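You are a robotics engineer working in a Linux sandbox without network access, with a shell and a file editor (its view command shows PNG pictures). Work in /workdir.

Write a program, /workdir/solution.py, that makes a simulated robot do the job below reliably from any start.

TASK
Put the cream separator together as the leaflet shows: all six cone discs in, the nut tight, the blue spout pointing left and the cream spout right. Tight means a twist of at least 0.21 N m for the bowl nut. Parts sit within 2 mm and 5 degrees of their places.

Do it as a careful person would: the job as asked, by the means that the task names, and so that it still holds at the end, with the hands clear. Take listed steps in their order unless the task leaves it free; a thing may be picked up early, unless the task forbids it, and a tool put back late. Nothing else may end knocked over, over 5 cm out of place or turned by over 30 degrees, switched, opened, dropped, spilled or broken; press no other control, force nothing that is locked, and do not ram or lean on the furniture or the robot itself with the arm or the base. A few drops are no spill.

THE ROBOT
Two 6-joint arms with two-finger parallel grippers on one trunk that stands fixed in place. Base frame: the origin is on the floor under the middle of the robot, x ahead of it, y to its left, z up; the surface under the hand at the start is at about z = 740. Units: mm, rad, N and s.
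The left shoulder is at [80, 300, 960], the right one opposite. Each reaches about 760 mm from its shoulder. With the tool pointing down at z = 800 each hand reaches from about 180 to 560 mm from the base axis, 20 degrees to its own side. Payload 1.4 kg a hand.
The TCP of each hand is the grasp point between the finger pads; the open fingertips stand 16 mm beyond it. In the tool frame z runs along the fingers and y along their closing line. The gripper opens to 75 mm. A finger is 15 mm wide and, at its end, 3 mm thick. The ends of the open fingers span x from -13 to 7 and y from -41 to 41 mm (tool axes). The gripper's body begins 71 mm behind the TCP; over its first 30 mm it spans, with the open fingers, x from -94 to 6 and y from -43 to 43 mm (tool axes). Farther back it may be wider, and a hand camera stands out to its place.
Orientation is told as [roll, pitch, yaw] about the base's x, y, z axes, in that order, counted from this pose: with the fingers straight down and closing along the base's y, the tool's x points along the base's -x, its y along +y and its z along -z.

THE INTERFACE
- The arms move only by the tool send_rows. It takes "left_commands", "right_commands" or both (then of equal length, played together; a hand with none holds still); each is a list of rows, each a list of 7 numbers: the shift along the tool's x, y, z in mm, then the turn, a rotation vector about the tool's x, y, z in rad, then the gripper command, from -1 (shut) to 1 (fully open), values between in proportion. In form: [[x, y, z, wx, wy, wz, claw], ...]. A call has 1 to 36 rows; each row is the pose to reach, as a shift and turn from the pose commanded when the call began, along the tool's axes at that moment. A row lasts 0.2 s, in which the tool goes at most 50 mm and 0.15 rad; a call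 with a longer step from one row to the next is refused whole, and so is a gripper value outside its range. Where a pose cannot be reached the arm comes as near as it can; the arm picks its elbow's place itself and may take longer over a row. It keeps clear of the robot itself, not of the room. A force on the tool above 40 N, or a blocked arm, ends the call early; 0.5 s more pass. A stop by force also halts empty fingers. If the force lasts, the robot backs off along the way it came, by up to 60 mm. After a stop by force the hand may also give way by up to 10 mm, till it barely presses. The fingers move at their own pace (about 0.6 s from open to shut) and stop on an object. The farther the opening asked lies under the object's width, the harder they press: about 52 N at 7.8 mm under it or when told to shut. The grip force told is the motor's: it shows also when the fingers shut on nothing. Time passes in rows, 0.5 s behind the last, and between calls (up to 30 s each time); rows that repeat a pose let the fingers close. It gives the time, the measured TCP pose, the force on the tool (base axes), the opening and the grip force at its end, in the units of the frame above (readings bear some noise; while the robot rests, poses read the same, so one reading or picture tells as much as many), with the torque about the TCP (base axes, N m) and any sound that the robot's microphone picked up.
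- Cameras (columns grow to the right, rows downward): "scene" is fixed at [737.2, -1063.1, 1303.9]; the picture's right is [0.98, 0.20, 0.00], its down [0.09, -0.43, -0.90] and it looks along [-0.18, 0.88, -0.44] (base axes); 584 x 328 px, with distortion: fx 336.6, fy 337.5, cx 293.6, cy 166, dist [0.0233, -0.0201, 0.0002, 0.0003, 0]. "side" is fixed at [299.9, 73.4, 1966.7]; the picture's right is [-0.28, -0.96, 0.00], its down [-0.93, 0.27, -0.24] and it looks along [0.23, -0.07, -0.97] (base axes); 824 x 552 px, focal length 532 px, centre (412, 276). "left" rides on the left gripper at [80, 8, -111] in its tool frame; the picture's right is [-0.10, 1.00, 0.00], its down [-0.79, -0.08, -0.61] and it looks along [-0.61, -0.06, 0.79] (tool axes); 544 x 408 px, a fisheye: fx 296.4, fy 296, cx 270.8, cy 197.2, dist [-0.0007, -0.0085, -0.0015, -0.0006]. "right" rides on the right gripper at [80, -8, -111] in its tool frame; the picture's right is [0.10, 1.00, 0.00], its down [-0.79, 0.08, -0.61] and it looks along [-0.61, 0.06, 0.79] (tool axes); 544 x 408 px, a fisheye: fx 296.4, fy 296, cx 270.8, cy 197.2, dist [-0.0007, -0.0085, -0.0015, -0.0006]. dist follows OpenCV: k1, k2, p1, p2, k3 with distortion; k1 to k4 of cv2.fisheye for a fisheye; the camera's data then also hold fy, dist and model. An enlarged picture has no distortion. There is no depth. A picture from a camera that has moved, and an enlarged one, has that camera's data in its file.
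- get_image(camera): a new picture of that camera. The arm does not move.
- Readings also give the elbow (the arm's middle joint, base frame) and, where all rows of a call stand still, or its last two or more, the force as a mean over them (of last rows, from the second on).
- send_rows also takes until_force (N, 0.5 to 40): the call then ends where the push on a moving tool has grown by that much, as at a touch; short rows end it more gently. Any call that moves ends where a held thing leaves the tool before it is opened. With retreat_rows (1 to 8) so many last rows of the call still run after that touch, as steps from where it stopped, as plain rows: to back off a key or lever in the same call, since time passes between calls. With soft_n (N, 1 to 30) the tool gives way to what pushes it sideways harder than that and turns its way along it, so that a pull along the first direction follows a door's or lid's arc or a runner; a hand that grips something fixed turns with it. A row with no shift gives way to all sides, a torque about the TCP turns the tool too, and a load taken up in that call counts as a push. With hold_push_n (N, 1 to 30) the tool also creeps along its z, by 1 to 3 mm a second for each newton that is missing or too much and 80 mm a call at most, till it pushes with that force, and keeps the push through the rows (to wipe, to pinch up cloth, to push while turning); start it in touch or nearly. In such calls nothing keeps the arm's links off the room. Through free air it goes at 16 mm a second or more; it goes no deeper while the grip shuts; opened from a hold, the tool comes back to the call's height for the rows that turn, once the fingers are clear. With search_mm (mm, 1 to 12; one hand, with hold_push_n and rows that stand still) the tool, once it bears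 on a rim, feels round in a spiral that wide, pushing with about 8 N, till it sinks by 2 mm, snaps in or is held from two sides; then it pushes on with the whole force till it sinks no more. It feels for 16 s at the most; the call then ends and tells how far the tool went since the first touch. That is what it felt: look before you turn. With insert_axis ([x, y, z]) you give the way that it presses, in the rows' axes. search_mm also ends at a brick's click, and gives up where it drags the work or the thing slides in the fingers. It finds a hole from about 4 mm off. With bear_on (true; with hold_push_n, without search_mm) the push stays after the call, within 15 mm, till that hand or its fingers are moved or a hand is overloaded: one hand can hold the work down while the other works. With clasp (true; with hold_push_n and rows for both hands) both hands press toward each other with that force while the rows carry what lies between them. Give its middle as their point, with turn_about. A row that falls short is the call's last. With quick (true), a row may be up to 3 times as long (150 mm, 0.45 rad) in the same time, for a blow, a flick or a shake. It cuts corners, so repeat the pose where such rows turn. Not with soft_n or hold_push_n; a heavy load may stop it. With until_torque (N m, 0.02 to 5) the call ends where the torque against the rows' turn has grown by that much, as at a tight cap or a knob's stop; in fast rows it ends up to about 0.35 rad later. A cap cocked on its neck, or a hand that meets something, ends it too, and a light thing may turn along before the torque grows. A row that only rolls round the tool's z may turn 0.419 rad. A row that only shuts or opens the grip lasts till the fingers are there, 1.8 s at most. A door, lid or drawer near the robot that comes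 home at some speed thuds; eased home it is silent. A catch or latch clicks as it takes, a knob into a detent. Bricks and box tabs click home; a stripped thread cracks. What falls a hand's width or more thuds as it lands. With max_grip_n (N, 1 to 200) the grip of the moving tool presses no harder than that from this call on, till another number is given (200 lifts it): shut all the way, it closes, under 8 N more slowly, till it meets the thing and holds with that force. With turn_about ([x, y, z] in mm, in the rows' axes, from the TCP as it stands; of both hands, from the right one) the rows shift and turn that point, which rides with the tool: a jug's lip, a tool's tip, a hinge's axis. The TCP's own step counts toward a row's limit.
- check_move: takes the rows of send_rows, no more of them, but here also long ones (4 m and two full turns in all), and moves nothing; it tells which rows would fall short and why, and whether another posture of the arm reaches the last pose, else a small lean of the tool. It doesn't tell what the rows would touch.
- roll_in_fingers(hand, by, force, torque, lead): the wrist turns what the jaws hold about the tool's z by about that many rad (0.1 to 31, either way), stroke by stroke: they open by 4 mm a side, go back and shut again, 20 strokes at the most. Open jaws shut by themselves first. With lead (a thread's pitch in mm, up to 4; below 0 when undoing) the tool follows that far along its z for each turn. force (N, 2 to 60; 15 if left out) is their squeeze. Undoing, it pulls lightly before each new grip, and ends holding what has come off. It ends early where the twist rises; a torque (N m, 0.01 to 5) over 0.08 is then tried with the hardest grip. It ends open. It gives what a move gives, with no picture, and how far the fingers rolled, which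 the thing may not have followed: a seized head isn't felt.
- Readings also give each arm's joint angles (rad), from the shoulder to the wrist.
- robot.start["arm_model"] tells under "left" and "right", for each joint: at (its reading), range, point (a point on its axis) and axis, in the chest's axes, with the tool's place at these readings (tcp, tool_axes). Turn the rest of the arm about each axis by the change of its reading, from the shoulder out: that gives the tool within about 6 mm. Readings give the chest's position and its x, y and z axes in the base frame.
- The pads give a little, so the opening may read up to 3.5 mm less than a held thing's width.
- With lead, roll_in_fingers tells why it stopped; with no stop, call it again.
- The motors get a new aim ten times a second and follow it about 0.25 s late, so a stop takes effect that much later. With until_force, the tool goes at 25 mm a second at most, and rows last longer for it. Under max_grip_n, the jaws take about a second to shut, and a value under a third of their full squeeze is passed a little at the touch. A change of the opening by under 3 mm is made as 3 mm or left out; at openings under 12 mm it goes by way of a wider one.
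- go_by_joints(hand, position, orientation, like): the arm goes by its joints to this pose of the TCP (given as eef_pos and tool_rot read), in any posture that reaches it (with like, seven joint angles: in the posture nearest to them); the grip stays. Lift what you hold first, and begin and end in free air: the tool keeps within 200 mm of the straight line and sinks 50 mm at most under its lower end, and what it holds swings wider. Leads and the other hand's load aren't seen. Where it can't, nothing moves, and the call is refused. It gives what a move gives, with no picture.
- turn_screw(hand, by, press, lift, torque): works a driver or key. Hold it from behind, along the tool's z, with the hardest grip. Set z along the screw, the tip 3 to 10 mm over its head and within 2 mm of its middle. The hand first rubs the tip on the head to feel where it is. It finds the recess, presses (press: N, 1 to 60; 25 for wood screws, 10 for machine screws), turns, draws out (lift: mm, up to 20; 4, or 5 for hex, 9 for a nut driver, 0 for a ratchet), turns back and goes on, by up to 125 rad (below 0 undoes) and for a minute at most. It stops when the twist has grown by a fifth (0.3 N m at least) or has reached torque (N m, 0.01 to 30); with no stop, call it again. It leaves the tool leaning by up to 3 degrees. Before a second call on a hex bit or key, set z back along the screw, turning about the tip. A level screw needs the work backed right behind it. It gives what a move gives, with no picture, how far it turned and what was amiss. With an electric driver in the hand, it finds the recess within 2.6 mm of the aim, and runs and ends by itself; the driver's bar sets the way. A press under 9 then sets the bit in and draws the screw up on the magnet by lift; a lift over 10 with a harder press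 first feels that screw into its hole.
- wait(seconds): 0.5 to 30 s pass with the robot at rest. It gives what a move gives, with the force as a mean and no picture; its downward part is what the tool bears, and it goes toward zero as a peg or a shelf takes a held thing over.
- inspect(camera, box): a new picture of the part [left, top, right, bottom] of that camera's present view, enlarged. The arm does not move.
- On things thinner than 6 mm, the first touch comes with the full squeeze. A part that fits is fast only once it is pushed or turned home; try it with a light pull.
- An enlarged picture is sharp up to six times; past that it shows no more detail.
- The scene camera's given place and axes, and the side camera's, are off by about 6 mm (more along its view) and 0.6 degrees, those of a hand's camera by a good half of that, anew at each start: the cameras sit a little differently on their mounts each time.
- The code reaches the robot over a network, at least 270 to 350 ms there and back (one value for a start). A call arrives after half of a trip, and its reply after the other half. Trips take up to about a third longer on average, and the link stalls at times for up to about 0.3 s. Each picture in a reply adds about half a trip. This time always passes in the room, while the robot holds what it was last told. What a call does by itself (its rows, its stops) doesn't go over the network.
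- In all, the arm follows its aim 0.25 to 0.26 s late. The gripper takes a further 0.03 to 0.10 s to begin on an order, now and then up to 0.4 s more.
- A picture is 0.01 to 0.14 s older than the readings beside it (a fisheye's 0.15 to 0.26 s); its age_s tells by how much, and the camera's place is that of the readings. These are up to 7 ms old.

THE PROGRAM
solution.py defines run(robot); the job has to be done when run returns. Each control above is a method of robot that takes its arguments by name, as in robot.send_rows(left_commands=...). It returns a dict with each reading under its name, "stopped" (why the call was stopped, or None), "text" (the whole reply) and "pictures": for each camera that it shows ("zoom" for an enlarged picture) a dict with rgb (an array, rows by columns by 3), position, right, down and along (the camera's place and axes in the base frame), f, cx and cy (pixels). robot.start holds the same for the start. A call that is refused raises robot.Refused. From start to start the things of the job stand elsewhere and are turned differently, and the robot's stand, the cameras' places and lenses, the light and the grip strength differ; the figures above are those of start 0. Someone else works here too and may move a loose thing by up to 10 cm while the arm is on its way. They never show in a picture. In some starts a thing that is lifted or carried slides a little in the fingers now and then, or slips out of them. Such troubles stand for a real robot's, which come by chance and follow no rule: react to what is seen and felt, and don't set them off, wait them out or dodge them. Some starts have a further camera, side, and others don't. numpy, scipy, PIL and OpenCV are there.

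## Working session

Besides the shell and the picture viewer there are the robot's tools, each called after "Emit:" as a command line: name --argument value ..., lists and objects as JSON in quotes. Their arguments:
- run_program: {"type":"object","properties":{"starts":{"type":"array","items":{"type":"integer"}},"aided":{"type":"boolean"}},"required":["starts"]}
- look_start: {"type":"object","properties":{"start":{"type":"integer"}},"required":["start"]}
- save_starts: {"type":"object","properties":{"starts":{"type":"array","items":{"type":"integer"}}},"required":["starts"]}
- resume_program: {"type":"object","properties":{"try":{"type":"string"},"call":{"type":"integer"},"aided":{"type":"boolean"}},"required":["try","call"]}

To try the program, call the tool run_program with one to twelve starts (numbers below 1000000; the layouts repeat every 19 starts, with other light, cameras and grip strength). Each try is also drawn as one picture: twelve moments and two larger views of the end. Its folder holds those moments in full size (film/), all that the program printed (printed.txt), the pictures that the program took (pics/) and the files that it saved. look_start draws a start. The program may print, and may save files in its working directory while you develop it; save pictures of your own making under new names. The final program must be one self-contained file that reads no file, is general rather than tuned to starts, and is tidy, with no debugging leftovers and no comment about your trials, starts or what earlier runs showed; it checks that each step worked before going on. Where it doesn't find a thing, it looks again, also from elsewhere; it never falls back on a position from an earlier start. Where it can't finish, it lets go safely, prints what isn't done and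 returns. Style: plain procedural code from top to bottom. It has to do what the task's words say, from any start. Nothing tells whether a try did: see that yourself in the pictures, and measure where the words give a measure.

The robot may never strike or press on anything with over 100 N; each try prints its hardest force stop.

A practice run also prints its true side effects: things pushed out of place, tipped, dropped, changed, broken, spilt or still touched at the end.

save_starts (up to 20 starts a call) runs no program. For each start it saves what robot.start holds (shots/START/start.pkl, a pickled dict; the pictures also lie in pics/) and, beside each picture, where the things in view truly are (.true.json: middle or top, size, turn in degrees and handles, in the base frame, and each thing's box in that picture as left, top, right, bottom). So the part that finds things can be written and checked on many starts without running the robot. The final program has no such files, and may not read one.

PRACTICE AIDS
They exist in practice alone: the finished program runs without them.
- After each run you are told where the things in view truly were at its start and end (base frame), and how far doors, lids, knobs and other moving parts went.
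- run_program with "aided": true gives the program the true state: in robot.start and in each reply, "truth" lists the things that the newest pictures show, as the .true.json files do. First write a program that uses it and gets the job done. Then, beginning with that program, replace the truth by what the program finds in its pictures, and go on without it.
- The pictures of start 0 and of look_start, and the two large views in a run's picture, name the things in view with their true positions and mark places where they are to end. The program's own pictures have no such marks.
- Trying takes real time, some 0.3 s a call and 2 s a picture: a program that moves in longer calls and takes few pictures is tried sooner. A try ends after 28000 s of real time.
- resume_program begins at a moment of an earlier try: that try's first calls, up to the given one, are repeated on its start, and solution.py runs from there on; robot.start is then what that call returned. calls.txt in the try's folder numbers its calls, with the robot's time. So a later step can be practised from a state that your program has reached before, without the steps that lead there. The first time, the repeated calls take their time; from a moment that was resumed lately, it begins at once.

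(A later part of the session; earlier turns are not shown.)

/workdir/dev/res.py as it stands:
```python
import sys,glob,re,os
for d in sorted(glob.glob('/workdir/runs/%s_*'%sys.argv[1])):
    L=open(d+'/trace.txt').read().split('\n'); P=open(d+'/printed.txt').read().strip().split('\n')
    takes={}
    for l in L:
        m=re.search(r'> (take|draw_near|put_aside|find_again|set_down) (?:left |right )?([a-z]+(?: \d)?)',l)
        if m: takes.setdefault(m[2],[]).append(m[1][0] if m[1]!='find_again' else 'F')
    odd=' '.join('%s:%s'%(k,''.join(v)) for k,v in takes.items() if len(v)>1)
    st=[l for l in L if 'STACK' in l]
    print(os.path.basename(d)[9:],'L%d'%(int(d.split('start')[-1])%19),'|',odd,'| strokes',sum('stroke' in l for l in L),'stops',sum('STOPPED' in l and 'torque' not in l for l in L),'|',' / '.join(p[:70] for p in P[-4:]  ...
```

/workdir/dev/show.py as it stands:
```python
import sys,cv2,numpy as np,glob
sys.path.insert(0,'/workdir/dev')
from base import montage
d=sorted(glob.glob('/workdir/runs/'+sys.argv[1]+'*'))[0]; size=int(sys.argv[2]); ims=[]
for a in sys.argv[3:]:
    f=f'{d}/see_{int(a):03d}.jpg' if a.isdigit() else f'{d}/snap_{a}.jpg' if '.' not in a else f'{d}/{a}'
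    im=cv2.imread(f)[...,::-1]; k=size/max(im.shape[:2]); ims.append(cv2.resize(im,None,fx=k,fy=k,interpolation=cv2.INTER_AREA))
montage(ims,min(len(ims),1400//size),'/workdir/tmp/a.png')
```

Emit:
run_program --starts '[38,39,43,48,50,40,47,55]' --aided true

```text
start 38: the program ran to its end; ended at 1585 s after 639 calls; force stops 0; side effects: none; picture: runs/035_start38/film.png
truly, at the start (base frame, mm): sealing ring middle [395.0, 323.0, 762.0], turned -91.0 degrees; cone disc middle [394.0, 235.0, 769.0], turned -91.0 degrees; cone disc middle [393.0, 147.0, 769.0], turned -91.0 degrees; cone disc middle [392.0, 59.0, 769.0], turned -91.0 degrees; cone disc middle [485.0, 322.0, 769.0], turned -91.0 degrees; cone disc middle [484.0, 234.0, 769.0], turned -91.0 degrees; cone disc middle [483.0, 146.0, 769.0], turned -91.0 degrees; necked disc middle [482.0, 58.0, 778.0], turned -91.0 degrees; bowl hood middle [479.0, -68.0, 773.0], turned -83.0 degrees; milk spout middle [646.0, 53.0, 770.0], turned 117.0 degrees; cream spout middle [436.0, -312.0, 761.0], turned -96.0 degrees; float chamber middle [648.0, -283.0, 768.0], turned 103.0 degrees; float middle [526.0, -559.0, 752.0], turned -35.0 degrees; milk can middle [707.0, -496.0, 783.0], turned -154.0 degrees; bowl nut middle [395.0, -79.0, 746.0], turned -22.0 degrees; peg board middle [439.0, 191.0, 760.0], turned -91.0 degrees
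truly, at the end (base frame, mm): sealing ring middle [596.0, -101.0, 850.0], turned -169.0 degrees; cone disc middle [595.0, -100.0, 871.0], turned -134.0 degrees; cone disc middle [595.0, -100.0, 867.0], turned -127.0 degrees; cone disc middle [595.0, -100.0, 863.0], turned -122.0 degrees; cone disc middle [595.0, -100.0, 875.0], turned -141.0 degrees; cone disc middle [595.0, -100.0, 879.0], turned -118.0 degrees; cone disc middle [595.0, -100.0, 882.0], turned -147.0 degrees; necked disc middle [595.0, -100.0, 895.0], turned -116.0 degrees; bowl hood middle [594.0, -100.0, 885.0], turned -83.0 degrees; milk spout middle [595.0, -63.0, 870.0], turned 90.0 degrees; cream spout middle [595.0, -136.0, 897.0], turned -91.0 degrees; float chamber middle [595.0, -99.0, 940.0], turned 114.0 degrees; float middle [595.0, -101.0, 950.0], turned 11.0 degrees; milk can middle [595.0, -100.0, 1003.0], turned -105.0 degrees; bowl nut middle [595.0, -100.0, 925.0], turned 32.0 degrees; peg board middle [439.0, 191.0, 760.0], turned -91.0 degrees
truly, parts that move: separator crank turns from 0 (shut) to 360 (open) degrees: -0 at the start, -0 to -0 on the way, -0 at the end
The separator is put together.
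calls 639 clock 1585.2 wall 02:49 03:11

start 39: the program ran to its end; ended at 2140 s after 873 calls; force stops 6, the hardest at 40 N; side effects: none; picture: runs/035_start39/film.png
truly, at the start (base frame, mm): sealing ring middle [478.0, 301.0, 762.0], turned -96.0 degrees; cone disc middle [469.0, 213.0, 769.0], turned -96.0 degrees; cone disc middle [461.0, 125.0, 769.0], turned -96.0 degrees; cone disc middle [452.0, 38.0, 769.0], turned -96.0 degrees; cone disc middle [568.0, 292.0, 769.0], turned -96.0 degrees; cone disc middle [559.0, 204.0, 769.0], turned -96.0 degrees; cone disc middle [550.0, 117.0, 769.0], turned -96.0 degrees; necked disc middle [541.0, 29.0, 778.0], turned -96.0 degrees; bowl hood middle [502.0, -100.0, 773.0], turned -138.0 degrees; milk spout middle [705.0, 67.0, 770.0], turned 84.0 degrees; cream spout middle [554.0, -289.0, 761.0], turned -96.0 degrees; float chamber middle [805.0, -247.0, 768.0], turned 73.0 degrees; float middle [515.0, -559.0, 752.0], turned 7.0 degrees; milk can middle [701.0, -527.0, 783.0], turned 81.0 degrees; bowl nut middle [409.0, -176.0, 746.0], turned -9.0 degrees; peg board middle [510.0, 165.0, 760.0], turned -96.0 degrees
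truly, at the end (base frame, mm): sealing ring middle [645.0, -150.0, 850.0], turned -115.0 degrees; cone disc middle [645.0, -150.0, 871.0], turned -136.0 degrees; cone disc middle [645.0, -151.0, 867.0], turned -144.0 degrees; cone disc middle [645.0, -150.0, 882.0], turned -116.0 degrees; cone disc middle [645.0, -150.0, 878.0], turned -127.0 degrees; cone disc middle [645.0, -150.0, 875.0], turned -139.0 degrees; necked disc middle [645.0, -150.0, 895.0], turned -123.0 degrees; bowl hood middle [644.0, -150.0, 885.0], turned -149.0 degrees; milk spout middle [642.0, -114.0, 870.0], turned 95.0 degrees; cream spout middle [648.0, -187.0, 897.0], turned -85.0 degrees; float chamber middle [645.0, -150.0, 940.0], turned 98.0 degrees; float middle [646.0, -151.0, 950.0], turned 48.0 degrees; milk can middle [645.0, -151.0, 1003.0], turned 127.0 degrees; bowl nut middle [645.0, -150.0, 925.0], turned 70.0 degrees; peg board middle [509.0, 165.0, 760.0], turned -96.0 degrees
truly, parts that move: separator crank turns from 0 (shut) to 360 (open) degrees: -0 at the start, -0 to -0 on the way, -0 at the end
The nut has left the fingers.
The separator is put together.
calls 873 clock 2140.2 wall 02:49 03:18

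start 43: the program ran to its end; ended at 1968 s after 854 calls; force stops 0; side effects: none; picture: runs/035_start43/film.png
truly, at the start (base frame, mm): sealing ring middle [432.0, 464.0, 762.0], turned -91.0 degrees; cone disc middle [430.0, 376.0, 769.0], turned -91.0 degrees; cone disc middle [429.0, 288.0, 769.0], turned -91.0 degrees; cone disc middle [427.0, 200.0, 769.0], turned -91.0 degrees; cone disc middle [522.0, 462.0, 769.0], turned -91.0 degrees; cone disc middle [520.0, 374.0, 769.0], turned -91.0 degrees; cone disc middle [519.0, 286.0, 769.0], turned -91.0 degrees; necked disc middle [517.0, 198.0, 778.0], turned -91.0 degrees; bowl hood middle [481.0, 13.0, 773.0], turned -174.0 degrees; milk spout middle [680.0, 236.0, 770.0], turned 121.0 degrees; cream spout middle [541.0, -225.0, 761.0], turned -65.0 degrees; float chamber middle [773.0, -49.0, 768.0], turned 61.0 degrees; float middle [488.0, -451.0, 752.0], turned -83.0 degrees; milk can middle [709.0, -452.0, 783.0], turned 178.0 degrees; bowl nut middle [413.0, -66.0, 746.0], turned -48.0 degrees; peg board middle [474.0, 331.0, 760.0], turned -91.0 degrees
truly, at the end (base frame, mm): sealing ring middle [595.0, 1.0, 850.0], turned -157.0 degrees; cone disc middle [595.0, 0.0, 871.0], turned -176.0 degrees; cone disc middle [595.0, 0.0, 867.0], turned -121.0 degrees; cone disc middle [595.0, 0.0, 863.0], turned -120.0 degrees; cone disc middle [595.0, 0.0, 878.0], turned -110.0 degrees; cone disc middle [596.0, 0.0, 882.0], turned -108.0 degrees; necked disc middle [595.0, 0.0, 896.0], turned -103.0 degrees; bowl hood middle [594.0, 0.0, 885.0], turned -175.0 degrees; milk spout middle [596.0, 36.0, 870.0], turned 89.0 degrees; cream spout middle [594.0, -37.0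, 897.0], turned -91.0 degrees; float chamber middle [595.0, 0.0, 940.0], turned 43.0 degrees; float middle [593.0, 1.0, 950.0], turned -37.0 degrees; milk can middle [595.0, 0.0, 1003.0], turned -145.0 degrees; peg board middle [474.0, 331.0, 760.0], turned -91.0 degrees
truly, parts that move: separator crank turns from 0 (shut) to 360 (open) degrees: -0 at the start, -0 to -0 on the way, -0 at the end
The separator is put together.
calls 854 clock 1967.8 wall 02:49 03:17

start 48: the program ran to its end; ended at 2287 s after 974 calls; force stops 0; side effects: none; picture: runs/035_start48/film.png
truly, at the start (base frame, mm): sealing ring middle [456.0, 461.0, 762.0], turned -90.0 degrees; cone disc middle [457.0, 373.0, 769.0], turned -90.0 degrees; cone disc middle [458.0, 285.0, 769.0], turned -90.0 degrees; cone disc middle [458.0, 197.0, 769.0], turned -90.0 degrees; cone disc middle [546.0, 461.0, 769.0], turned -90.0 degrees; cone disc middle [547.0, 373.0, 769.0], turned -90.0 degrees; cone disc middle [548.0, 285.0, 769.0], turned -90.0 degrees; necked disc middle [548.0, 197.0, 778.0], turned -90.0 degrees; bowl hood middle [503.0, 70.0, 773.0], turned 68.0 degrees; milk spout middle [684.0, 337.0, 770.0], turned 96.0 degrees; cream spout middle [537.0, -179.0, 761.0], turned 88.0 degrees; float chamber middle [765.0, -99.0, 768.0], turned -141.0 degrees; float middle [557.0, -413.0, 752.0], turned -176.0 degrees; milk can middle [762.0, -344.0, 783.0], turned 96.0 degrees; bowl nut middle [419.0, 37.0, 746.0], turned 126.0 degrees; peg board middle [502.0, 329.0, 760.0], turned -90.0 degrees
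truly, at the end (base frame, mm): sealing ring middle [645.0, 50.0, 850.0], turned -152.0 degrees; cone disc middle [645.0, 50.0, 863.0], turned -175.0 degrees; cone disc middle [645.0, 50.0, 871.0], turned -118.0 degrees; cone disc middle [645.0, 50.0, 867.0], turned -107.0 degrees; cone disc middle [645.0, 50.0, 875.0], turned -111.0 degrees; cone disc middle [645.0, 50.0, 882.0], turned -106.0 degrees; necked disc middle [645.0, 50.0, 895.0], turned -98.0 degrees; bowl hood middle [645.0, 50.0, 885.0], turned 69.0 degrees; milk spout middle [647.0, 87.0, 870.0], turned 90.0 degrees; cream spout middle [648.0, 14.0, 897.0], turned -89.0 degrees; float chamber middle [646.0, 50.0, 940.0], turned -133.0 degrees; float middle [647.0, 50.0, 950.0], turned -102.0 degrees; milk can middle [646.0, 50.0, 1003.0], turned 149.0 degrees; bowl nut middle [645.0, 50.0, 925.0], turned -143.0 degrees; peg board middle [502.0, 329.0, 760.0], turned -90.0 degrees
truly, parts that move: separator crank turns from 0 (shut) to 360 (open) degrees: -0 at the start, -0 to -0 on the way, -0 at the end
The separator is put together.
calls 974 clock 2286.7 wall 02:49 03:21

start 50: the program ran to its end; ended at 2408 s after 1016 calls; force stops 0; side effects: none; picture: runs/035_start50/film.png
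truly, at the start (base frame, mm): sealing ring middle [445.0, 375.0, 762.0], turned -89.0 degrees; cone disc middle [448.0, 287.0, 769.0], turned -89.0 degrees; cone disc middle [450.0, 199.0, 769.0], turned -89.0 degrees; cone disc middle [452.0, 111.0, 769.0], turned -89.0 degrees; cone disc middle [535.0, 377.0, 769.0], turned -89.0 degrees; cone disc middle [537.0, 289.0, 769.0], turned -89.0 degrees; cone disc middle [540.0, 201.0, 769.0], turned -89.0 degrees; necked disc middle [542.0, 113.0, 778.0], turned -89.0 degrees; bowl hood middle [534.0, -31.0, 773.0], turned 47.0 degrees; milk spout middle [711.0, 224.0, 770.0], turned -100.0 degrees; cream spout middle [499.0, -287.0, 761.0], turned -92.0 degrees; float chamber middle [787.0, -141.0, 768.0], turned 139.0 degrees; float middle [522.0, -534.0, 752.0], turned 151.0 degrees; milk can middle [745.0, -393.0, 783.0], turned 37.0 degrees; bowl nut middle [448.0, -149.0, 746.0], turned 48.0 degrees; peg board middle [494.0, 244.0, 760.0], turned -89.0 degrees
truly, at the end (base frame, mm): sealing ring middle [646.0, -50.0, 850.0], turned -162.0 degrees; cone disc middle [645.0, -50.0, 867.0], turned -130.0 degrees; cone disc middle [645.0, -50.0, 863.0], turned -129.0 degrees; cone disc middle [645.0, -50.0, 871.0], turned -110.0 degrees; cone disc middle [645.0, -50.0, 882.0], turned -110.0 degrees; cone disc middle [645.0, -50.0, 875.0], turned -107.0 degrees; necked disc middle [644.0, -50.0, 895.0], turned -113.0 degrees; bowl hood middle [644.0, -50.0, 885.0], turned 41.0 degrees; milk spout middle [647.0, -13.0, 870.0], turned 89.0 degrees; cream spout middle [646.0, -87.0, 897.0], turned -89.0 degrees; float chamber middle [646.0, -50.0, 940.0], turned 155.0 degrees; float middle [644.0, -52.0,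 950.0], turned -159.0 degrees; milk can middle [645.0, -50.0, 1003.0], turned 68.0 degrees; bowl nut middle [645.0, -50.0, 925.0], turned 121.0 degrees; peg board middle [493.0, 244.0, 760.0], turned -89.0 degrees
truly, parts that move: separator crank turns from 0 (shut) to 360 (open) degrees: -0 at the start, -0 to -0 on the way, -0 at the end
The separator is put together.
calls 1016 clock 2408.2 wall 02:49 03:22

start 40: the program ran to its end; ended at 1874 s after 785 calls; force stops 0; side effects: none; picture: runs/035_start40/film.png
truly, at the start (base frame, mm): sealing ring middle [446.0, 349.0, 762.0], turned -93.0 degrees; cone disc middle [443.0, 261.0, 769.0], turned -93.0 degrees; cone disc middle [439.0, 173.0, 769.0], turned -93.0 degrees; cone disc middle [435.0, 85.0, 769.0], turned -93.0 degrees; cone disc middle [536.0, 345.0, 769.0], turned -93.0 degrees; cone disc middle [532.0, 257.0, 769.0], turned -93.0 degrees; cone disc middle [529.0, 169.0, 769.0], turned -93.0 degrees; necked disc middle [525.0, 81.0, 778.0], turned -93.0 degrees; bowl hood middle [751.0, -243.0, 773.0], turned 122.0 degrees; milk spout middle [670.0, 162.0, 770.0], turned -93.0 degrees; cream spout middle [448.0, -285.0, 761.0], turned -79.0 degrees; float chamber middle [621.0, -296.0, 768.0], turned -87.0 degrees; float middle [488.0, -573.0, 752.0], turned 53.0 degrees; milk can middle [680.0, -534.0, 783.0], turned 73.0 degrees; bowl nut middle [471.0, -50.0, 746.0], turned 95.0 degrees; peg board middle [486.0, 215.0, 760.0], turned -93.0 degrees
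truly, at the end (base frame, mm): sealing ring middle [595.0, -99.0, 850.0], turned -161.0 degrees; cone disc middle [595.0, -100.0, 871.0], turned -130.0 degrees; cone disc middle [595.0, -100.0, 867.0], turned -130.0 degrees; cone disc middle [595.0, -100.0, 882.0], turned -143.0 degrees; cone disc middle [595.0, -100.0, 875.0], turned -120.0 degrees; cone disc middle [595.0, -100.0, 878.0], turned -129.0 degrees; necked disc middle [595.0, -100.0, 895.0], turned -120.0 degrees; bowl hood middle [594.0, -100.0, 885.0], turned 149.0 degrees; milk spout middle [595.0, -62.0, 870.0], turned 90.0 degrees; cream spout middle [595.0, -136.0, 897.0], turned -89.0 degrees; float chamber middle [595.0, -100.0, 940.0], turned -64.0 degrees; float middle [595.0, -100.0, 950.0], turned 99.0 degrees; milk can middle [595.0, -100.0, 1003.0], turned 118.0 degrees; bowl nut middle [595.0, -100.0, 925.0], turned 162.0 degrees; peg board middle [485.0, 215.0, 760.0], turned -93.0 degrees
truly, parts that move: separator crank turns from 0 (shut) to 360 (open) degrees: -0 at the start, -0 to -0 on the way, -0 at the end
The separator is put together.
calls 785 clock 1874.0 wall 02:49 03:16

start 47: the program ran to its end; ended at 1807 s after 759 calls; force stops 0; side effects: none; picture: runs/035_start47/film.png
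truly, at the start (base frame, mm): sealing ring middle [404.0, 325.0, 762.0], turned -92.0 degrees; cone disc middle [402.0, 238.0, 769.0], turned -92.0 degrees; cone disc middle [399.0, 150.0, 769.0], turned -92.0 degrees; cone disc middle [397.0, 62.0, 769.0], turned -92.0 degrees; cone disc middle [494.0, 323.0, 769.0], turned -92.0 degrees; cone disc middle [492.0, 235.0, 769.0], turned -92.0 degrees; cone disc middle [489.0, 147.0, 769.0], turned -92.0 degrees; necked disc middle [487.0, 59.0, 778.0], turned -92.0 degrees; bowl hood middle [598.0, 24.0, 773.0], turned -72.0 degrees; milk spout middle [646.0, 247.0, 770.0], turned 72.0 degrees; cream spout middle [481.0, -276.0, 761.0], turned 14.0 degrees; float chamber middle [772.0, -156.0, 768.0], turned -9.0 degrees; float middle [420.0, -548.0, 752.0], turned -175.0 degrees; milk can middle [616.0, -484.0, 783.0], turned -86.0 degrees; bowl nut middle [450.0, -63.0, 746.0], turned -160.0 degrees; peg board middle [445.0, 192.0, 760.0], turned -92.0 degrees
truly, at the end (base frame, mm): sealing ring middle [596.0, -100.0, 850.0], turned -173.0 degrees; cone disc middle [595.0, -100.0, 871.0], turned -129.0 degrees; cone disc middle [595.0, -100.0, 867.0], turned -129.0 degrees; cone disc middle [595.0, -100.0, 863.0], turned -125.0 degrees; cone disc middle [595.0, -100.0, 882.0], turned -138.0 degrees; cone disc middle [595.0, -100.0, 878.0], turned -120.0 degrees; cone disc middle [595.0, -100.0, 875.0], turned -147.0 degrees; necked disc middle [595.0, -100.0, 895.0], turned -110.0 degrees; bowl hood middle [594.0, -100.0, 885.0], turned -57.0 degrees; milk spout middle [596.0, -63.0, 870.0], turned 90.0 degrees; cream spout middle [597.0, -137.0, 897.0], turned -88.0 degrees; float chamber middle [596.0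, -100.0, 940.0], turned 5.0 degrees; float middle [595.0, -100.0, 950.0], turned -125.0 degrees; milk can middle [595.0, -100.0, 1003.0], turned -45.0 degrees; bowl nut middle [595.0, -100.0, 925.0], turned -89.0 degrees; peg board middle [445.0, 192.0, 760.0], turned -92.0 degrees
truly, parts that move: separator crank turns from 0 (shut) to 360 (open) degrees: -0 at the start, -0 to -0 on the way, -0 at the end
The separator is put together.
calls 759 clock 1806.6 wall 02:49 03:15

start 55: the program ran to its end; ended at 1647 s after 681 calls; force stops 0; side effects: none; picture: runs/035_start55/film.png
truly, at the start (base frame, mm): sealing ring middle [429.0, 230.0, 762.0], turned -91.0 degrees; cone disc middle [427.0, 142.0, 769.0], turned -91.0 degrees; cone disc middle [425.0, 54.0, 769.0], turned -91.0 degrees; cone disc middle [423.0, -34.0, 769.0], turned -91.0 degrees; cone disc middle [519.0, 228.0, 769.0], turned -91.0 degrees; cone disc middle [517.0, 140.0, 769.0], turned -91.0 degrees; cone disc middle [515.0, 52.0, 769.0], turned -91.0 degrees; necked disc middle [513.0, -36.0, 778.0], turned -91.0 degrees; bowl hood middle [461.0, -180.0, 773.0], turned 29.0 degrees; milk spout middle [656.0, 102.0, 770.0], turned 98.0 degrees; cream spout middle [484.0, -338.0, 761.0], turned -159.0 degrees; float chamber middle [728.0, -409.0, 768.0], turned 84.0 degrees; float middle [411.0, -522.0, 752.0], turned -177.0 degrees; milk can middle [583.0, -658.0, 783.0], turned 157.0 degrees; bowl nut middle [367.0, -161.0, 746.0], turned -71.0 degrees; peg board middle [471.0, 97.0, 760.0], turned -91.0 degrees
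truly, at the end (base frame, mm): sealing ring middle [595.0, -199.0, 850.0], turned -122.0 degrees; cone disc middle [595.0, -200.0, 871.0], turned -123.0 degrees; cone disc middle [595.0, -200.0, 867.0], turned -140.0 degrees; cone disc middle [595.0, -200.0, 863.0], turned -117.0 degrees; cone disc middle [595.0, -200.0, 882.0], turned -114.0 degrees; cone disc middle [595.0, -200.0, 875.0], turned -135.0 degrees; cone disc middle [595.0, -200.0, 878.0], turned -149.0 degrees; necked disc middle [595.0, -200.0, 895.0], turned -114.0 degrees; bowl hood middle [594.0, -200.0, 885.0], turned 19.0 degrees; milk spout middle [595.0, -163.0, 870.0], turned 90.0 degrees; cream spout middle [596.0, -236.0, 897.0], turned -89.0 degrees; float chamber middle [594.0, -200.0, 940.0], turned 113.0 degrees; float middle [592.0, -201.0, 950.0], turned -154.0 degrees; milk can middle [594.0, -200.0, 1003.0], turned -149.0 degrees; bowl nut middle [595.0, -200.0, 925.0], turned -26.0 degrees; peg board middle [471.0, 97.0, 760.0], turned -91.0 degrees
truly, parts that move: separator crank turns from 0 (shut) to 360 (open) degrees: -0 at the start, -0 to -0 on the way, -0 at the end
The separator is put together.
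calls 681 clock 1646.3 wall 02:49 03:12
```

```bash
cd /workdir; python dev/res.py 035 | cut -c1-260; grep -n "STOPPED" runs/035_start39/trace.txt | grep -v torque | cut -c1-200; for s in 55 43 50 48; do echo == $s; grep -E "(nested|LETGO|SITS) float" -A1 runs/035_start$s/trace.txt | grep -E "float" | grep -v "see#\|make_r\|PLAN" | sed -E 's/TRUTH.*(chamber[^|]*)\|? ?.*(float[^|]*).*axis/TRUTH \1 \2/' | cut -c1-130; done
```

```text
38 L0 | can:tt | strokes 21 stops 0 | The separator is put together. / calls 639 clock 1585.2 wall 02:49 03:11 |  [-1. 0.4] [-0.4 1.4] [-0.7 0.2] [0.8 0.9] [-1.1 0.1]
39 L1 | ring:tst disc 5:tst disc 6:tst nut:tFt chamber:tstt can:tt | strokes 22 stops 7 | The nut has left the fingers. / The separator is put together. / calls 873 clock 2140.2 wall 02:49 03:18 |  [-1.6 -0.4] [-1.5 -0.4] [-0.7 0.4] [0.9 0.7] [-0.9 0.3]
40 L2 | milk:tstt float:tt can:ttt | strokes 22 stops 0 | The separator is put together. / calls 785 clock 1874.0 wall 02:49 03:16 |  [-0.3 1.3] [0.3 1.6] [-0.2 0.3] [0.3 1.8] [-1. 0.1]
43 L5 | chamber:dt milk:tt float:ttFt | strokes 20 stops 0 | The separator is put together. / calls 854 clock 1967.8 wall 02:49 03:17 |  [ 0.5 -0.3] [0.1 0.6] [-0.1 0.9] [-0.4 1.7] [-0.7 0.5]
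47 L9 | hood:tt chamber:tstt cream:tt | strokes 20 stops 0 | The separator is put together. / calls 759 clock 1806.6 wall 02:49 03:15 |  [-1.3 0.3] [ 0.3 -0.1] [-0.2 0.6] [0.3 1. ] [-0.7 0.6]
48 L10 | chamber:dtt float:tsttsttst cream:tst | strokes 20 stops 0 | The separator is put together. / calls 974 clock 2286.7 wall 02:49 03:21 |  [0.9 1. ] [ 1.2 -0. ] [-0.3 -0.2] [ 1.2 -0.1] [-0.6 -0.5]
50 L12 | chamber:dtttdtt milk:tsttt cream:tt float:ttt | strokes 21 stops 0 | The separator is put together. / calls 1016 clock 2408.2 wall 02:49 03:22 |  [-0.3 -0.7] [-0.2 0.3] [0.6 0.7] [ 0. -0.5] [-0. 0.7]
55 L17 | disc 6:tst milk:tt | strokes 23 stops 0 | The separator is put together. / calls 681 clock 1646.3 wall 02:49 03:12 |  [0.8 0.6] [-0.1 0.7] [-0.6 0.5] [-0.1 0.3] [-0.8 0.6]
395:[343]     STOPPED stopped in row 7 (right hand): the held thing left the tool; the commanded pose is now the measured one
574:[537]     STOPPED stopped in row 6 (right hand): the force on the tool passed its limit at 40 N (the readings are from after the stop); the commanded pose is now the measured one
575:[538]     STOPPED stopped in row 6 (right hand): the force on the tool passed its limit at 40 N (the readings are from after the stop); the commanded pose is now the measured one
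576:[539]     STOPPED stopped in row 6 (right hand): the force on the tool passed its limit at 40 N (the readings are from after the stop); the commanded pose is now the measured one
577:[540]     STOPPED stopped in row 9 (right hand): the force on the tool passed its limit at 40 N (the readings are from after the stop); the commanded pose is now the measured one
578:[541]     STOPPED stopped in row 6 (right hand): the force on the tool passed its limit at 40 N (the readings are from after the stop); the commanded pose is now the measured one
579:[542]     STOPPED stopped in row 8 (right hand): the force on the tool passed its limit at 40 N (the readings are from after the stop); the commanded pose is now the measured one
== 55
[640]     nested float [  0.1  -0.4 199.7] axis [ 0.  -0.1]
[640]     LETGO float [  0.1  -0.4 199.7] axis [ 0.  -0.1]
[646]   SITS float 0.14 [ -0.3  -0.1 197.9] lean 0.0 yaw 41.5
[646]   TRUTH chamber [ 595. -200.] z912 t0  float [ 593. -201.] z938 t0  [ 595.1 -201.6  939. ]
== 43
[625]     LETGO float [-104.5 -454.6   -0.2] axis [-0.1 -0.2]
[682]     nested float [  0.4  -0.1 199.5] axis [0.  0.1]
[682]     LETGO float [  0.4  -0.1 199.5] axis [0.  0.1]
[690]   SITS float 0.65 [ -1.2   0.6 197.9] lean 0.4 yaw 40.7
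[690]   TRUTH chamber [595.  -1.] z912 t0  float [593.  -1.] z938 t0  [594.2   0.1 937.8]
== 50
[923]     LETGO float [-123.1 -488.4   -0.6] axis [-0.1  0.3]
[937]     LETGO float [-121.7 -482.8   -0.5] axis [ 1.2 -0.1]
[975]     nested float [  0.1   0.2 200.4] axis [-3.7 -1.5]
[975]     LETGO float [  0.1   0.2 200.4] axis [-3.7 -1.5]
[981]   SITS float 0.57 [  0.3  -1.1 197.9] lean 0.1 yaw 50.0
[981]   TRUTH chamber [646. -50.] z912 t0  float [644. -52.] z938 t0  [644.1 -53.1 939.3]
== 48
[469]     LETGO float [-204.4  -30.3    2.3] axis [ 0.5 -0. ]
[818]     nested float [  0.3   0.1 199.8] axis [-0.1 -0. ]
[818]     LETGO float [  0.3   0.1 199.8] axis [-0.1 -0. ]
[824]   SITS float 0.79 [ -0.7  -1.4 198. ] lean 0.2 yaw 61.5
[824]   TRUTH chamber [646.  50.] z912 t0  float [645.  50.] z938 t0  [643.7  50.2 939. ]
[838]       LETGO float [-184.3  -51.8   -1.1] axis [0.1 0.1]
[867]     nested float [  0.4   0.1 199.6] axis [-0.3  0.2]
[867]     LETGO float [  0.4   0.1 199.6] axis [-0.3  0.2]
[873]   SITS float 1.15 [ -0.2  -2.3 197.9] lean 0.1 yaw 71.4
[873]   TRUTH chamber [646.  50.] z912 t0  float [645.  49.] z938 t0  [643.7  50.1 939. ]
[885]       LETGO float [-183.7  -51.8    0.4] axis [0.2 0.1]
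[921]     nested float [ -0.1  -0.3 198.9] axis [ 0.2 -0.1]
[921]     LETGO float [ -0.1  -0.3 198.9] axis [ 0.2 -0.1]
[927]   SITS float 0.68 [  0.4  -1.3 198. ] lean 0.2 yaw 80.7
[927]   TRUTH chamber [646.  50.] z912 t0  float [646.  50.] z938 t0  [643.8  50.1 939. ]
```

```bash
cd /workdir; awk '/> set_on right float/{f=1} /SITS float/{print; f=0} f' runs/035_start55/trace.txt | cut -c1-125 | sed 's/  */ /g'
```

```text
[613] > set_on right float
[616] see#400 r z float fit 0.73 OK at [ 589.8 -204.8 985. ] axis [-0.4 0.2] inno [-0.2 -0.3 0.5]
[616] see#401 r z chamber fit 0.91 OK at [ 595.1 -201.1 913.6] axis [-0.4 -0.2] inno [1.8 1.2 0.3]
[617] see#402 l z base fit 0.84 OK at [ 597.1 -202.3 740.3] axis [-0. -0.4] inno [-0.7 -0.9 1.7]
[617] see#403 l z chamber fit 0.88 OK at [ 593.9 -197.8 914.3] axis [-0.3 -0.1] inno [ 1.5 1.1 -3.3]
[617] see#404 l z float fit 0.71 OK at [ 591.6 -214.1 984.2] axis [-1.3 1.1] inno [-4.2 -0.7 6.6]
[622] see#405 r z float fit 0.76 OK at [ 594.9 -200.2 986.9] axis [-0.2 -1. ] inno [-0. -0.3 1.5]
[622] see#406 r z chamber fit 0.90 OK at [ 595.4 -201.2 913.6] axis [-0.4 -0.2] inno [0.8 0.5 0.3]
[623] see#407 l z base fit 0.84 OK at [ 597.1 -202.2 740.4] axis [-0.1 -0.4] inno [-0.7 -0.8 1.6]
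[623] see#408 l z chamber fit 0.90 OK at [ 594. -198. 914.2] axis [-0.2 -0.1] inno [ 1.4 1. -3.1]
[623] see#409 l z float fit 0.67 OK at [ 595. -206.1 986.8] axis [-1. -0.1] inno [-3.5 -0. 3.9]
[625] lined float [ -0.3 -0.3 243. ] axis [-0. 0.1]
[627] see#410 r z float fit 0.73 OK at [ 594.8 -202.9 974.2] axis [ 0.7 -0.8] inno [ 0.1 -0.3 1.3]
[627] see#411 r z chamber fit 0.90 OK at [ 595.2 -201.3 913.8] axis [-0.5 -0.2] inno [ 0.3 0.8 -0.1]
[628] see#412 l z base fit 0.81 OK at [ 596.7 -201.3 740.7] axis [-0. -0.4] inno [-0.2 -0.4 0.8]
[628] see#413 l z chamber fit 0.88 OK at [ 594.1 -197.9 914.3] axis [-0.2 -0.1] inno [ 1.6 1.1 -3.2]
[628] see#414 l z float fit 0.68 OK at [ 597.4 -212.5 973.9] axis [ 0.9 -1.2] inno [-4.6 -0.7 8.6]
[632] lined float [ 1.8 -0. 237.3] axis [-0.2 -0.1]
[634] see#415 r z float fit 0.00 NO at [ 598.5 -201.8 940.3] axis [-0.9 -0.2] inno [0. 0. 0.]
[634] see#416 r z chamber fit 0.85 OK at [ 595.4 -201.3 913.7] axis [-0.5 -0.2] inno [ 1. 0.6 -0. ]
[635] see#417 l z base fit 0.80 OK at [ 596.7 -201.5 740.6] axis [-0.1 -0.3] inno [-0.4 -0.5 0.9]
[635] see#418 l z chamber fit 0.87 OK at [ 594.9 -200. 913.8] axis [-0.3 -0. ] inno [ 0.5 0.4 -1.3]
[635] see#419 l z float fit 0.00 NO at [ 598.3 -202.6 939.9] axis [-0.9 -0.2] inno [0. 0. 0.]
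[640] nested float [ 0.1 -0.4 199.7] axis [ 0. -0.1]
[640] LETGO float [ 0.1 -0.4 199.7] axis [ 0. -0.1]
[643] < set_on True
[645] see#420 r z float fit 0.84 OK at [ 598.1 -200.9 936.7] axis [-0.4 -0.4] inno [ 0.1 -1.8 4.2]
[645] see#421 r z chamber fit 0.91 OK at [ 594.7 -201.5 914.3] axis [-0.4 -0.3] inno [-0.1 0.7 -1.2]
[646] see#422 l z base fit 0.81 OK at [ 596.7 -201.4 740.7] axis [-0.1 -0.3] inno [-0.3 -0.4 0.8]
[646] see#423 l z chamber fit 0.89 OK at [ 594.5 -199.3 914. ] axis [-0.3 -0. ] inno [ 0.9 0.6 -2.1]
[646] see#424 l z float fit 0.00 NO at [ 596.3 -201.3 937.8] axis [-0.4 -0.3] inno [0. 0. 0.]
[646] SITS float 0.14 [ -0.3 -0.1 197.9] lean 0.0 yaw 41.5
```

```bash
cd /workdir; for s in 38 39 40 43 47 48 50 55; do ls shots/$s/pics | grep -c side.png | tr '\n' ' '; done; echo; awk -F'[][]' '$2>=500 && $2<=560' runs/035_start39/trace.txt | grep -v "see#\|TRUTH" | cut -c1-150 | sed 's/  */ /g'; grep -E "(SITS|LETGO|nested) (milk|cream)|TRUTH.*spout" runs/035_start39/trace.txt | sed -E 's/TRUTH.*hood[^|]*\|//' | cut -c1-150
```

```text
1 1 1 1 1 1 1 1 
[501] gripped r tcp [ 643. -159.3 934.8] open 27.3 F [-0.3 0.4 0.7] M [ 9. -4. -1.]
[502] stroke True r tcp [ 642.6 -153. 933. ] open 27.1 F [-1.6 -1.5 -0.1] M [-8. 5. 7.]
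[506] gripped r tcp [ 643.7 -158.5 937.5] open 27.7 F [2.6 0.7 0.1] M [7. 8. 8.]
[507] stroke True r tcp [ 643.5 -153.4 935.5] open 27.1 F [-2.4 -2.4 0. ] M [ 8. -12. 10.]
[511] gripped r tcp [ 643.1 -159.5 938. ] open 27.7 F [1.4 0.8 0.4] M [-2. 11. 4.]
[512] stroke True r tcp [ 643.1 -153.2 936.3] open 27.1 F [-3.4 -2.9 0.6] M [ 0. -6. 17.]
[518] gripped r tcp [ 641.8 -158.1 937.5] open 27.7 F [-2.7 -0.1 0.3] M [-9. -1. 5.]
[519] STOPPED stopped in row 3 (right hand): the torque grew by the amount asked; the commanded pose is now the measured one
[519] stroke False r tcp [ 641.7 -155.7 937.3] open 27.6 F [-2.3 -0.5 -0.1] M [ 10. -13. 4.]
[526] gripped r tcp [ 641.6 -159.2 934.7] open 27.5 F [ 2.4 0. -0.1] M [-2. 8. 1.]
[527] STOPPED stopped in row 3 (right hand): the torque grew by the amount asked; the commanded pose is now the measured one
[527] stroke False r tcp [ 640.4 -158.2 933.4] open 27.2 F [-7.3 1.6 -0.4] M [ -3. -15. -30.]
[532] < tighten True
[532] < fit True
[532] > make_ready chamber
[532] PLAN chamber right tilt 64 head -10 cost 11.9 spot <[ 460. -180. 740.] y20> slack 8
[532] > take right chamber <[-12. -33. 59.] y170>
[537] STOPPED stopped in row 6 (right hand): the force on the tool passed its limit at 40 N (the readings are from after the stop); the commanded 
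[538] STOPPED stopped in row 6 (right hand): the force on the tool passed its limit at 40 N (the readings are from after the stop); the commanded 
[539] STOPPED stopped in row 6 (right hand): the force on the tool passed its limit at 40 N (the readings are from after the stop); the commanded 
[540] STOPPED stopped in row 9 (right hand): the force on the tool passed its limit at 40 N (the readings are from after the stop); the commanded 
[541] STOPPED stopped in row 6 (right hand): the force on the tool passed its limit at 40 N (the readings are from after the stop); the commanded 
[542] STOPPED stopped in row 8 (right hand): the force on the tool passed its limit at 40 N (the readings are from after the stop); the commanded 
[543] gripped r tcp [ 796.3 -285.3 808.6] open 2.8 F [6.7 0.9 0.2] M [-3. 0. -3.]
[545] < take True
[545] > set_down right chamber <[ 460. -180. 740.] y20>
[548] LETGO chamber [-184.4 -28.6 6.5] axis [-1.6 -0.2]
[551] PLAN chamber right tilt 55 head 9 cost 0.6 spot None slack 306
[551] < make_ready {hand=right grip=<[-10. -33. 56.] y170> cost=0.6 spot=None}
[551] > make_ready float
[551] PLAN float right tilt 42 head -30 cost 2.3 spot None slack 153
[551] < make_ready {hand=right grip=<[-4. 2. 30.] y150> cost=2.3 spot=None}
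[551] > make_ready can
[551] PLAN can right tilt 60 head -36 cost 0.5 spot None slack 77
[551] < make_ready {hand=right grip=<[-55. -64. 79.] y128> cost=0.5 spot=None}
[551] CHECKPOINT milk spout clock 1461
[551] > fit milk spout
[551] > make_ready milk spout
[551] PLAN milk spout right tilt 55 head 52 cost 5.2 spot None slack 9
[551] < make_ready {hand=right grip=<[28. 53. 38.] y150> cost=5.2 spot=None}
[551] > take right milk spout <[28. 53. 38.] y150>
[621]     nested milk spout [ -0.1   0.4 101.4] axis [0. 0.] yaw 90.0
[621]     LETGO milk spout [ -0.1   0.4 101.4] axis [0. 0.] yaw 90.0
[627]   SITS milk spout 0.22 [ -0.3  -0.3 100.2] lean 0.1 yaw 89.2
[627]    milk spout [ 645.2 -149.9] z840 t0 y95.0 | nut [ 645. -150.] z919 t0 y70.0 axis [ 644.3 -154.4  841. ]
[649]     nested cream spout [ -0.1  -0.2 139.2] axis [-0.1 -0.1] yaw -90.2
[649]     LETGO cream spout [ -0.1  -0.2 139.2] axis [-0.1 -0.1] yaw -90.2
[655]   SITS cream spout 0.58 [ -1.1  -0.2 136. ] lean 0.1 yaw -87.6
[655]    milk spout [ 644.2 -150.9] z840 t0 y95.0 | cream spout [ 643.7 -151. ] z876 t0 y-88.0 | nut [ 645. -150.] z919 t0 y70.0 axis [ 644.1 -154.5  
[721]    milk spout [ 646.2 -149.9] z840 t0 y95.0 | cream spout [ 646.1 -150.1] z876 t0 y-87.0 | chamber [ 646. -150.] z916 t0 | nut [ 645. -150.] z91
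[763]    milk spout [ 645.6 -149.9] z840 t0 y94.0 | cream spout [ 645.4 -150.1] z876 t0 y-86.0 | chamber [ 645. -151.] z912 t0 | nut [ 645. -150.] z91
[800]    milk spout [ 645.6 -149.9] z840 t0 y94.0 | cream spout [ 645.4 -150.1] z876 t0 y-86.0 | chamber [ 645. -151.] z912 t0 | float [ 646. -151.] z
[840]    milk spout [ 645.2 -150.9] z840 t0 y95.0 | cream spout [ 645.4 -150.1] z876 t0 y-86.0 | chamber [ 645. -151.] z912 t0 | float [ 645. -151.] z
[872]    milk spout [ 645.2 -150.9] z840 t0 y95.0 | cream spout [ 644.8 -150.1] z876 t0 y-85.0 | chamber [ 645. -150.] z912 t0 | float [ 646. -151.] z
```

```bash
cd /workdir; awk -F'[][]' '$2>=551 && $2<=627' runs/035_start39/trace.txt | grep -E "milk|gripped" | grep -v TRUTH | cut -c1-140 | sed 's/  */ /g; s/ inno.*//' | awk 'NR<16 || NR>44'; sed -n '536,540p' runs/035_start39/calls.txt | cut -c1-300
```

```text
[551] CHECKPOINT milk spout clock 1461
[551] > fit milk spout
[551] > make_ready milk spout
[551] PLAN milk spout right tilt 55 head 52 cost 5.2 spot None slack 9
[551] > take right milk spout <[28. 53. 38.] y150>
[553] see#306 r w milk spout fit 0.67 OK at [701.7 28.2 740.4] axis [0.5 0.3] yaw 82.9
[555] see#307 r z milk spout fit 0.77 OK at [702.5 28.4 740. ] axis [ 0.1 -0.2] yaw 83.0
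[561] gripped r tcp [651.3 61.7 776.9] open 4.2 F [-3.7 -2.8 0.3] M [ 6. -8. 4.]
[563] see#308 r z milk spout fit 0.79 OK at [698.3 23.9 782.1] axis [-1.5 1.1] yaw 81.6
[563] > set_on right milk spout
[566] see#309 r z milk spout fit 0.80 OK at [ 641.7 -155. 947.9] axis [-0.3 0.1] yaw 85.1
[567] see#314 l z milk spout fit 0.58 OK at [ 642.9 -156.6 945.7] axis [-0.5 0.4] yaw 84.3
[569] see#315 r z milk spout fit 0.77 OK at [ 644.7 -154.4 947.2] axis [-0.4 -0.4] yaw 93.8
[570] see#320 l z milk spout fit 0.63 OK at [ 646.6 -156.5 945.7] axis [-0.7 0. ] yaw 94.5
[573] lined milk spout [ -1. 0.3 202.4] axis [ 0.3 -0.3] yaw 90.0
536 1418.2 s inspect
537 1420.7 s send_rows
538 1422.7 s send_rows
539 1424.6 s send_rows
540 1427.3 s send_rows
```

```bash
cd /workdir; awk -F'[][]' '$2>=573 && $2<=627' runs/035_start39/trace.txt | grep -E "milk" | grep -v TRUTH | cut -c1-140 | sed 's/  */ /g; s/ inno.*//; s/milk spout//;s/axis.*yaw/yaw/' | tail -22; awk -F'[][]' '$2>=625 && $2<=627' runs/035_start39/trace.txt | grep "see#.*milk" | sed -E 's/.*see#([0-9]+).*/\1/' | tr '\n' ' ' > tmp/n.txt; python dev/show.py 030_start39 340 1 2>/dev/null; python dev/show.py 035_start39 340 309 320 $(cat tmp/n.txt)
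```

```text
[580] see#327 r z  fit 0.79 OK at [ 643.9 -153. 853.2] yaw 92.6
[581] see#332 l z  fit 0.59 OK at [ 644.1 -152.8 851.7] yaw 95.5
[583] see#333 r z  fit 0.84 OK at [ 644.8 -155.1 855.9] yaw 85.2
[584] see#338 l z  fit 0.56 OK at [ 644.9 -157.2 854.5] yaw 85.8
[586] lined  [ 0. 0.2 111. ] yaw 89.8
[590] see#339 r z  fit 0.78 OK at [ 645.8 -152.1 846.9] yaw 90.2
[591] see#344 l z  fit 0.57 OK at [ 646.3 -152.6 846.1] yaw 88.8
[593] see#345 r z  fit 0.81 OK at [ 643.7 -153.3 852.5] yaw 90.9
[594] see#350 l z  fit 0.58 OK at [ 643.7 -152.9 851.4] yaw 90.2
[598] lined  [ 1.3 -0. 112.8] yaw 90.1
[602] see#351 r z  fit 0.84 OK at [ 646.3 -155.6 846.5] yaw 90.0
[603] see#356 l z  fit 0.55 OK at [ 647. -156.1 845.7] yaw 90.0
[605] see#357 r z  fit 0.80 OK at [ 643.9 -154.2 851.5] yaw 89.2
[606] see#362 l z  fit 0.59 OK at [ 644.6 -156.1 849.7] yaw 89.7
[610] lined  [ 1.7 -1.4 114. ] yaw 89.8
[612] see#363 r z  fit 0.86 OK at [ 645. -153.9 844.9] yaw 89.9
[613] see#368 l z  fit 0.58 OK at [ 645.3 -154.7 843.9] yaw 90.1
[621] nested  [ -0.1 0.4 101.4] yaw 90.0
[621] LETGO  [ -0.1 0.4 101.4] yaw 90.0
[626] see#369 r z  fit 0.72 OK at [ 643.8 -153.2 841.8] yaw 89.2
[627] see#374 l z  fit 0.62 OK at [ 645.9 -158.2 840.1] yaw 89.2
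[627] SITS  0.22 [ -0.3 -0.3 100.2] lean 0.1 yaw 89.2
```

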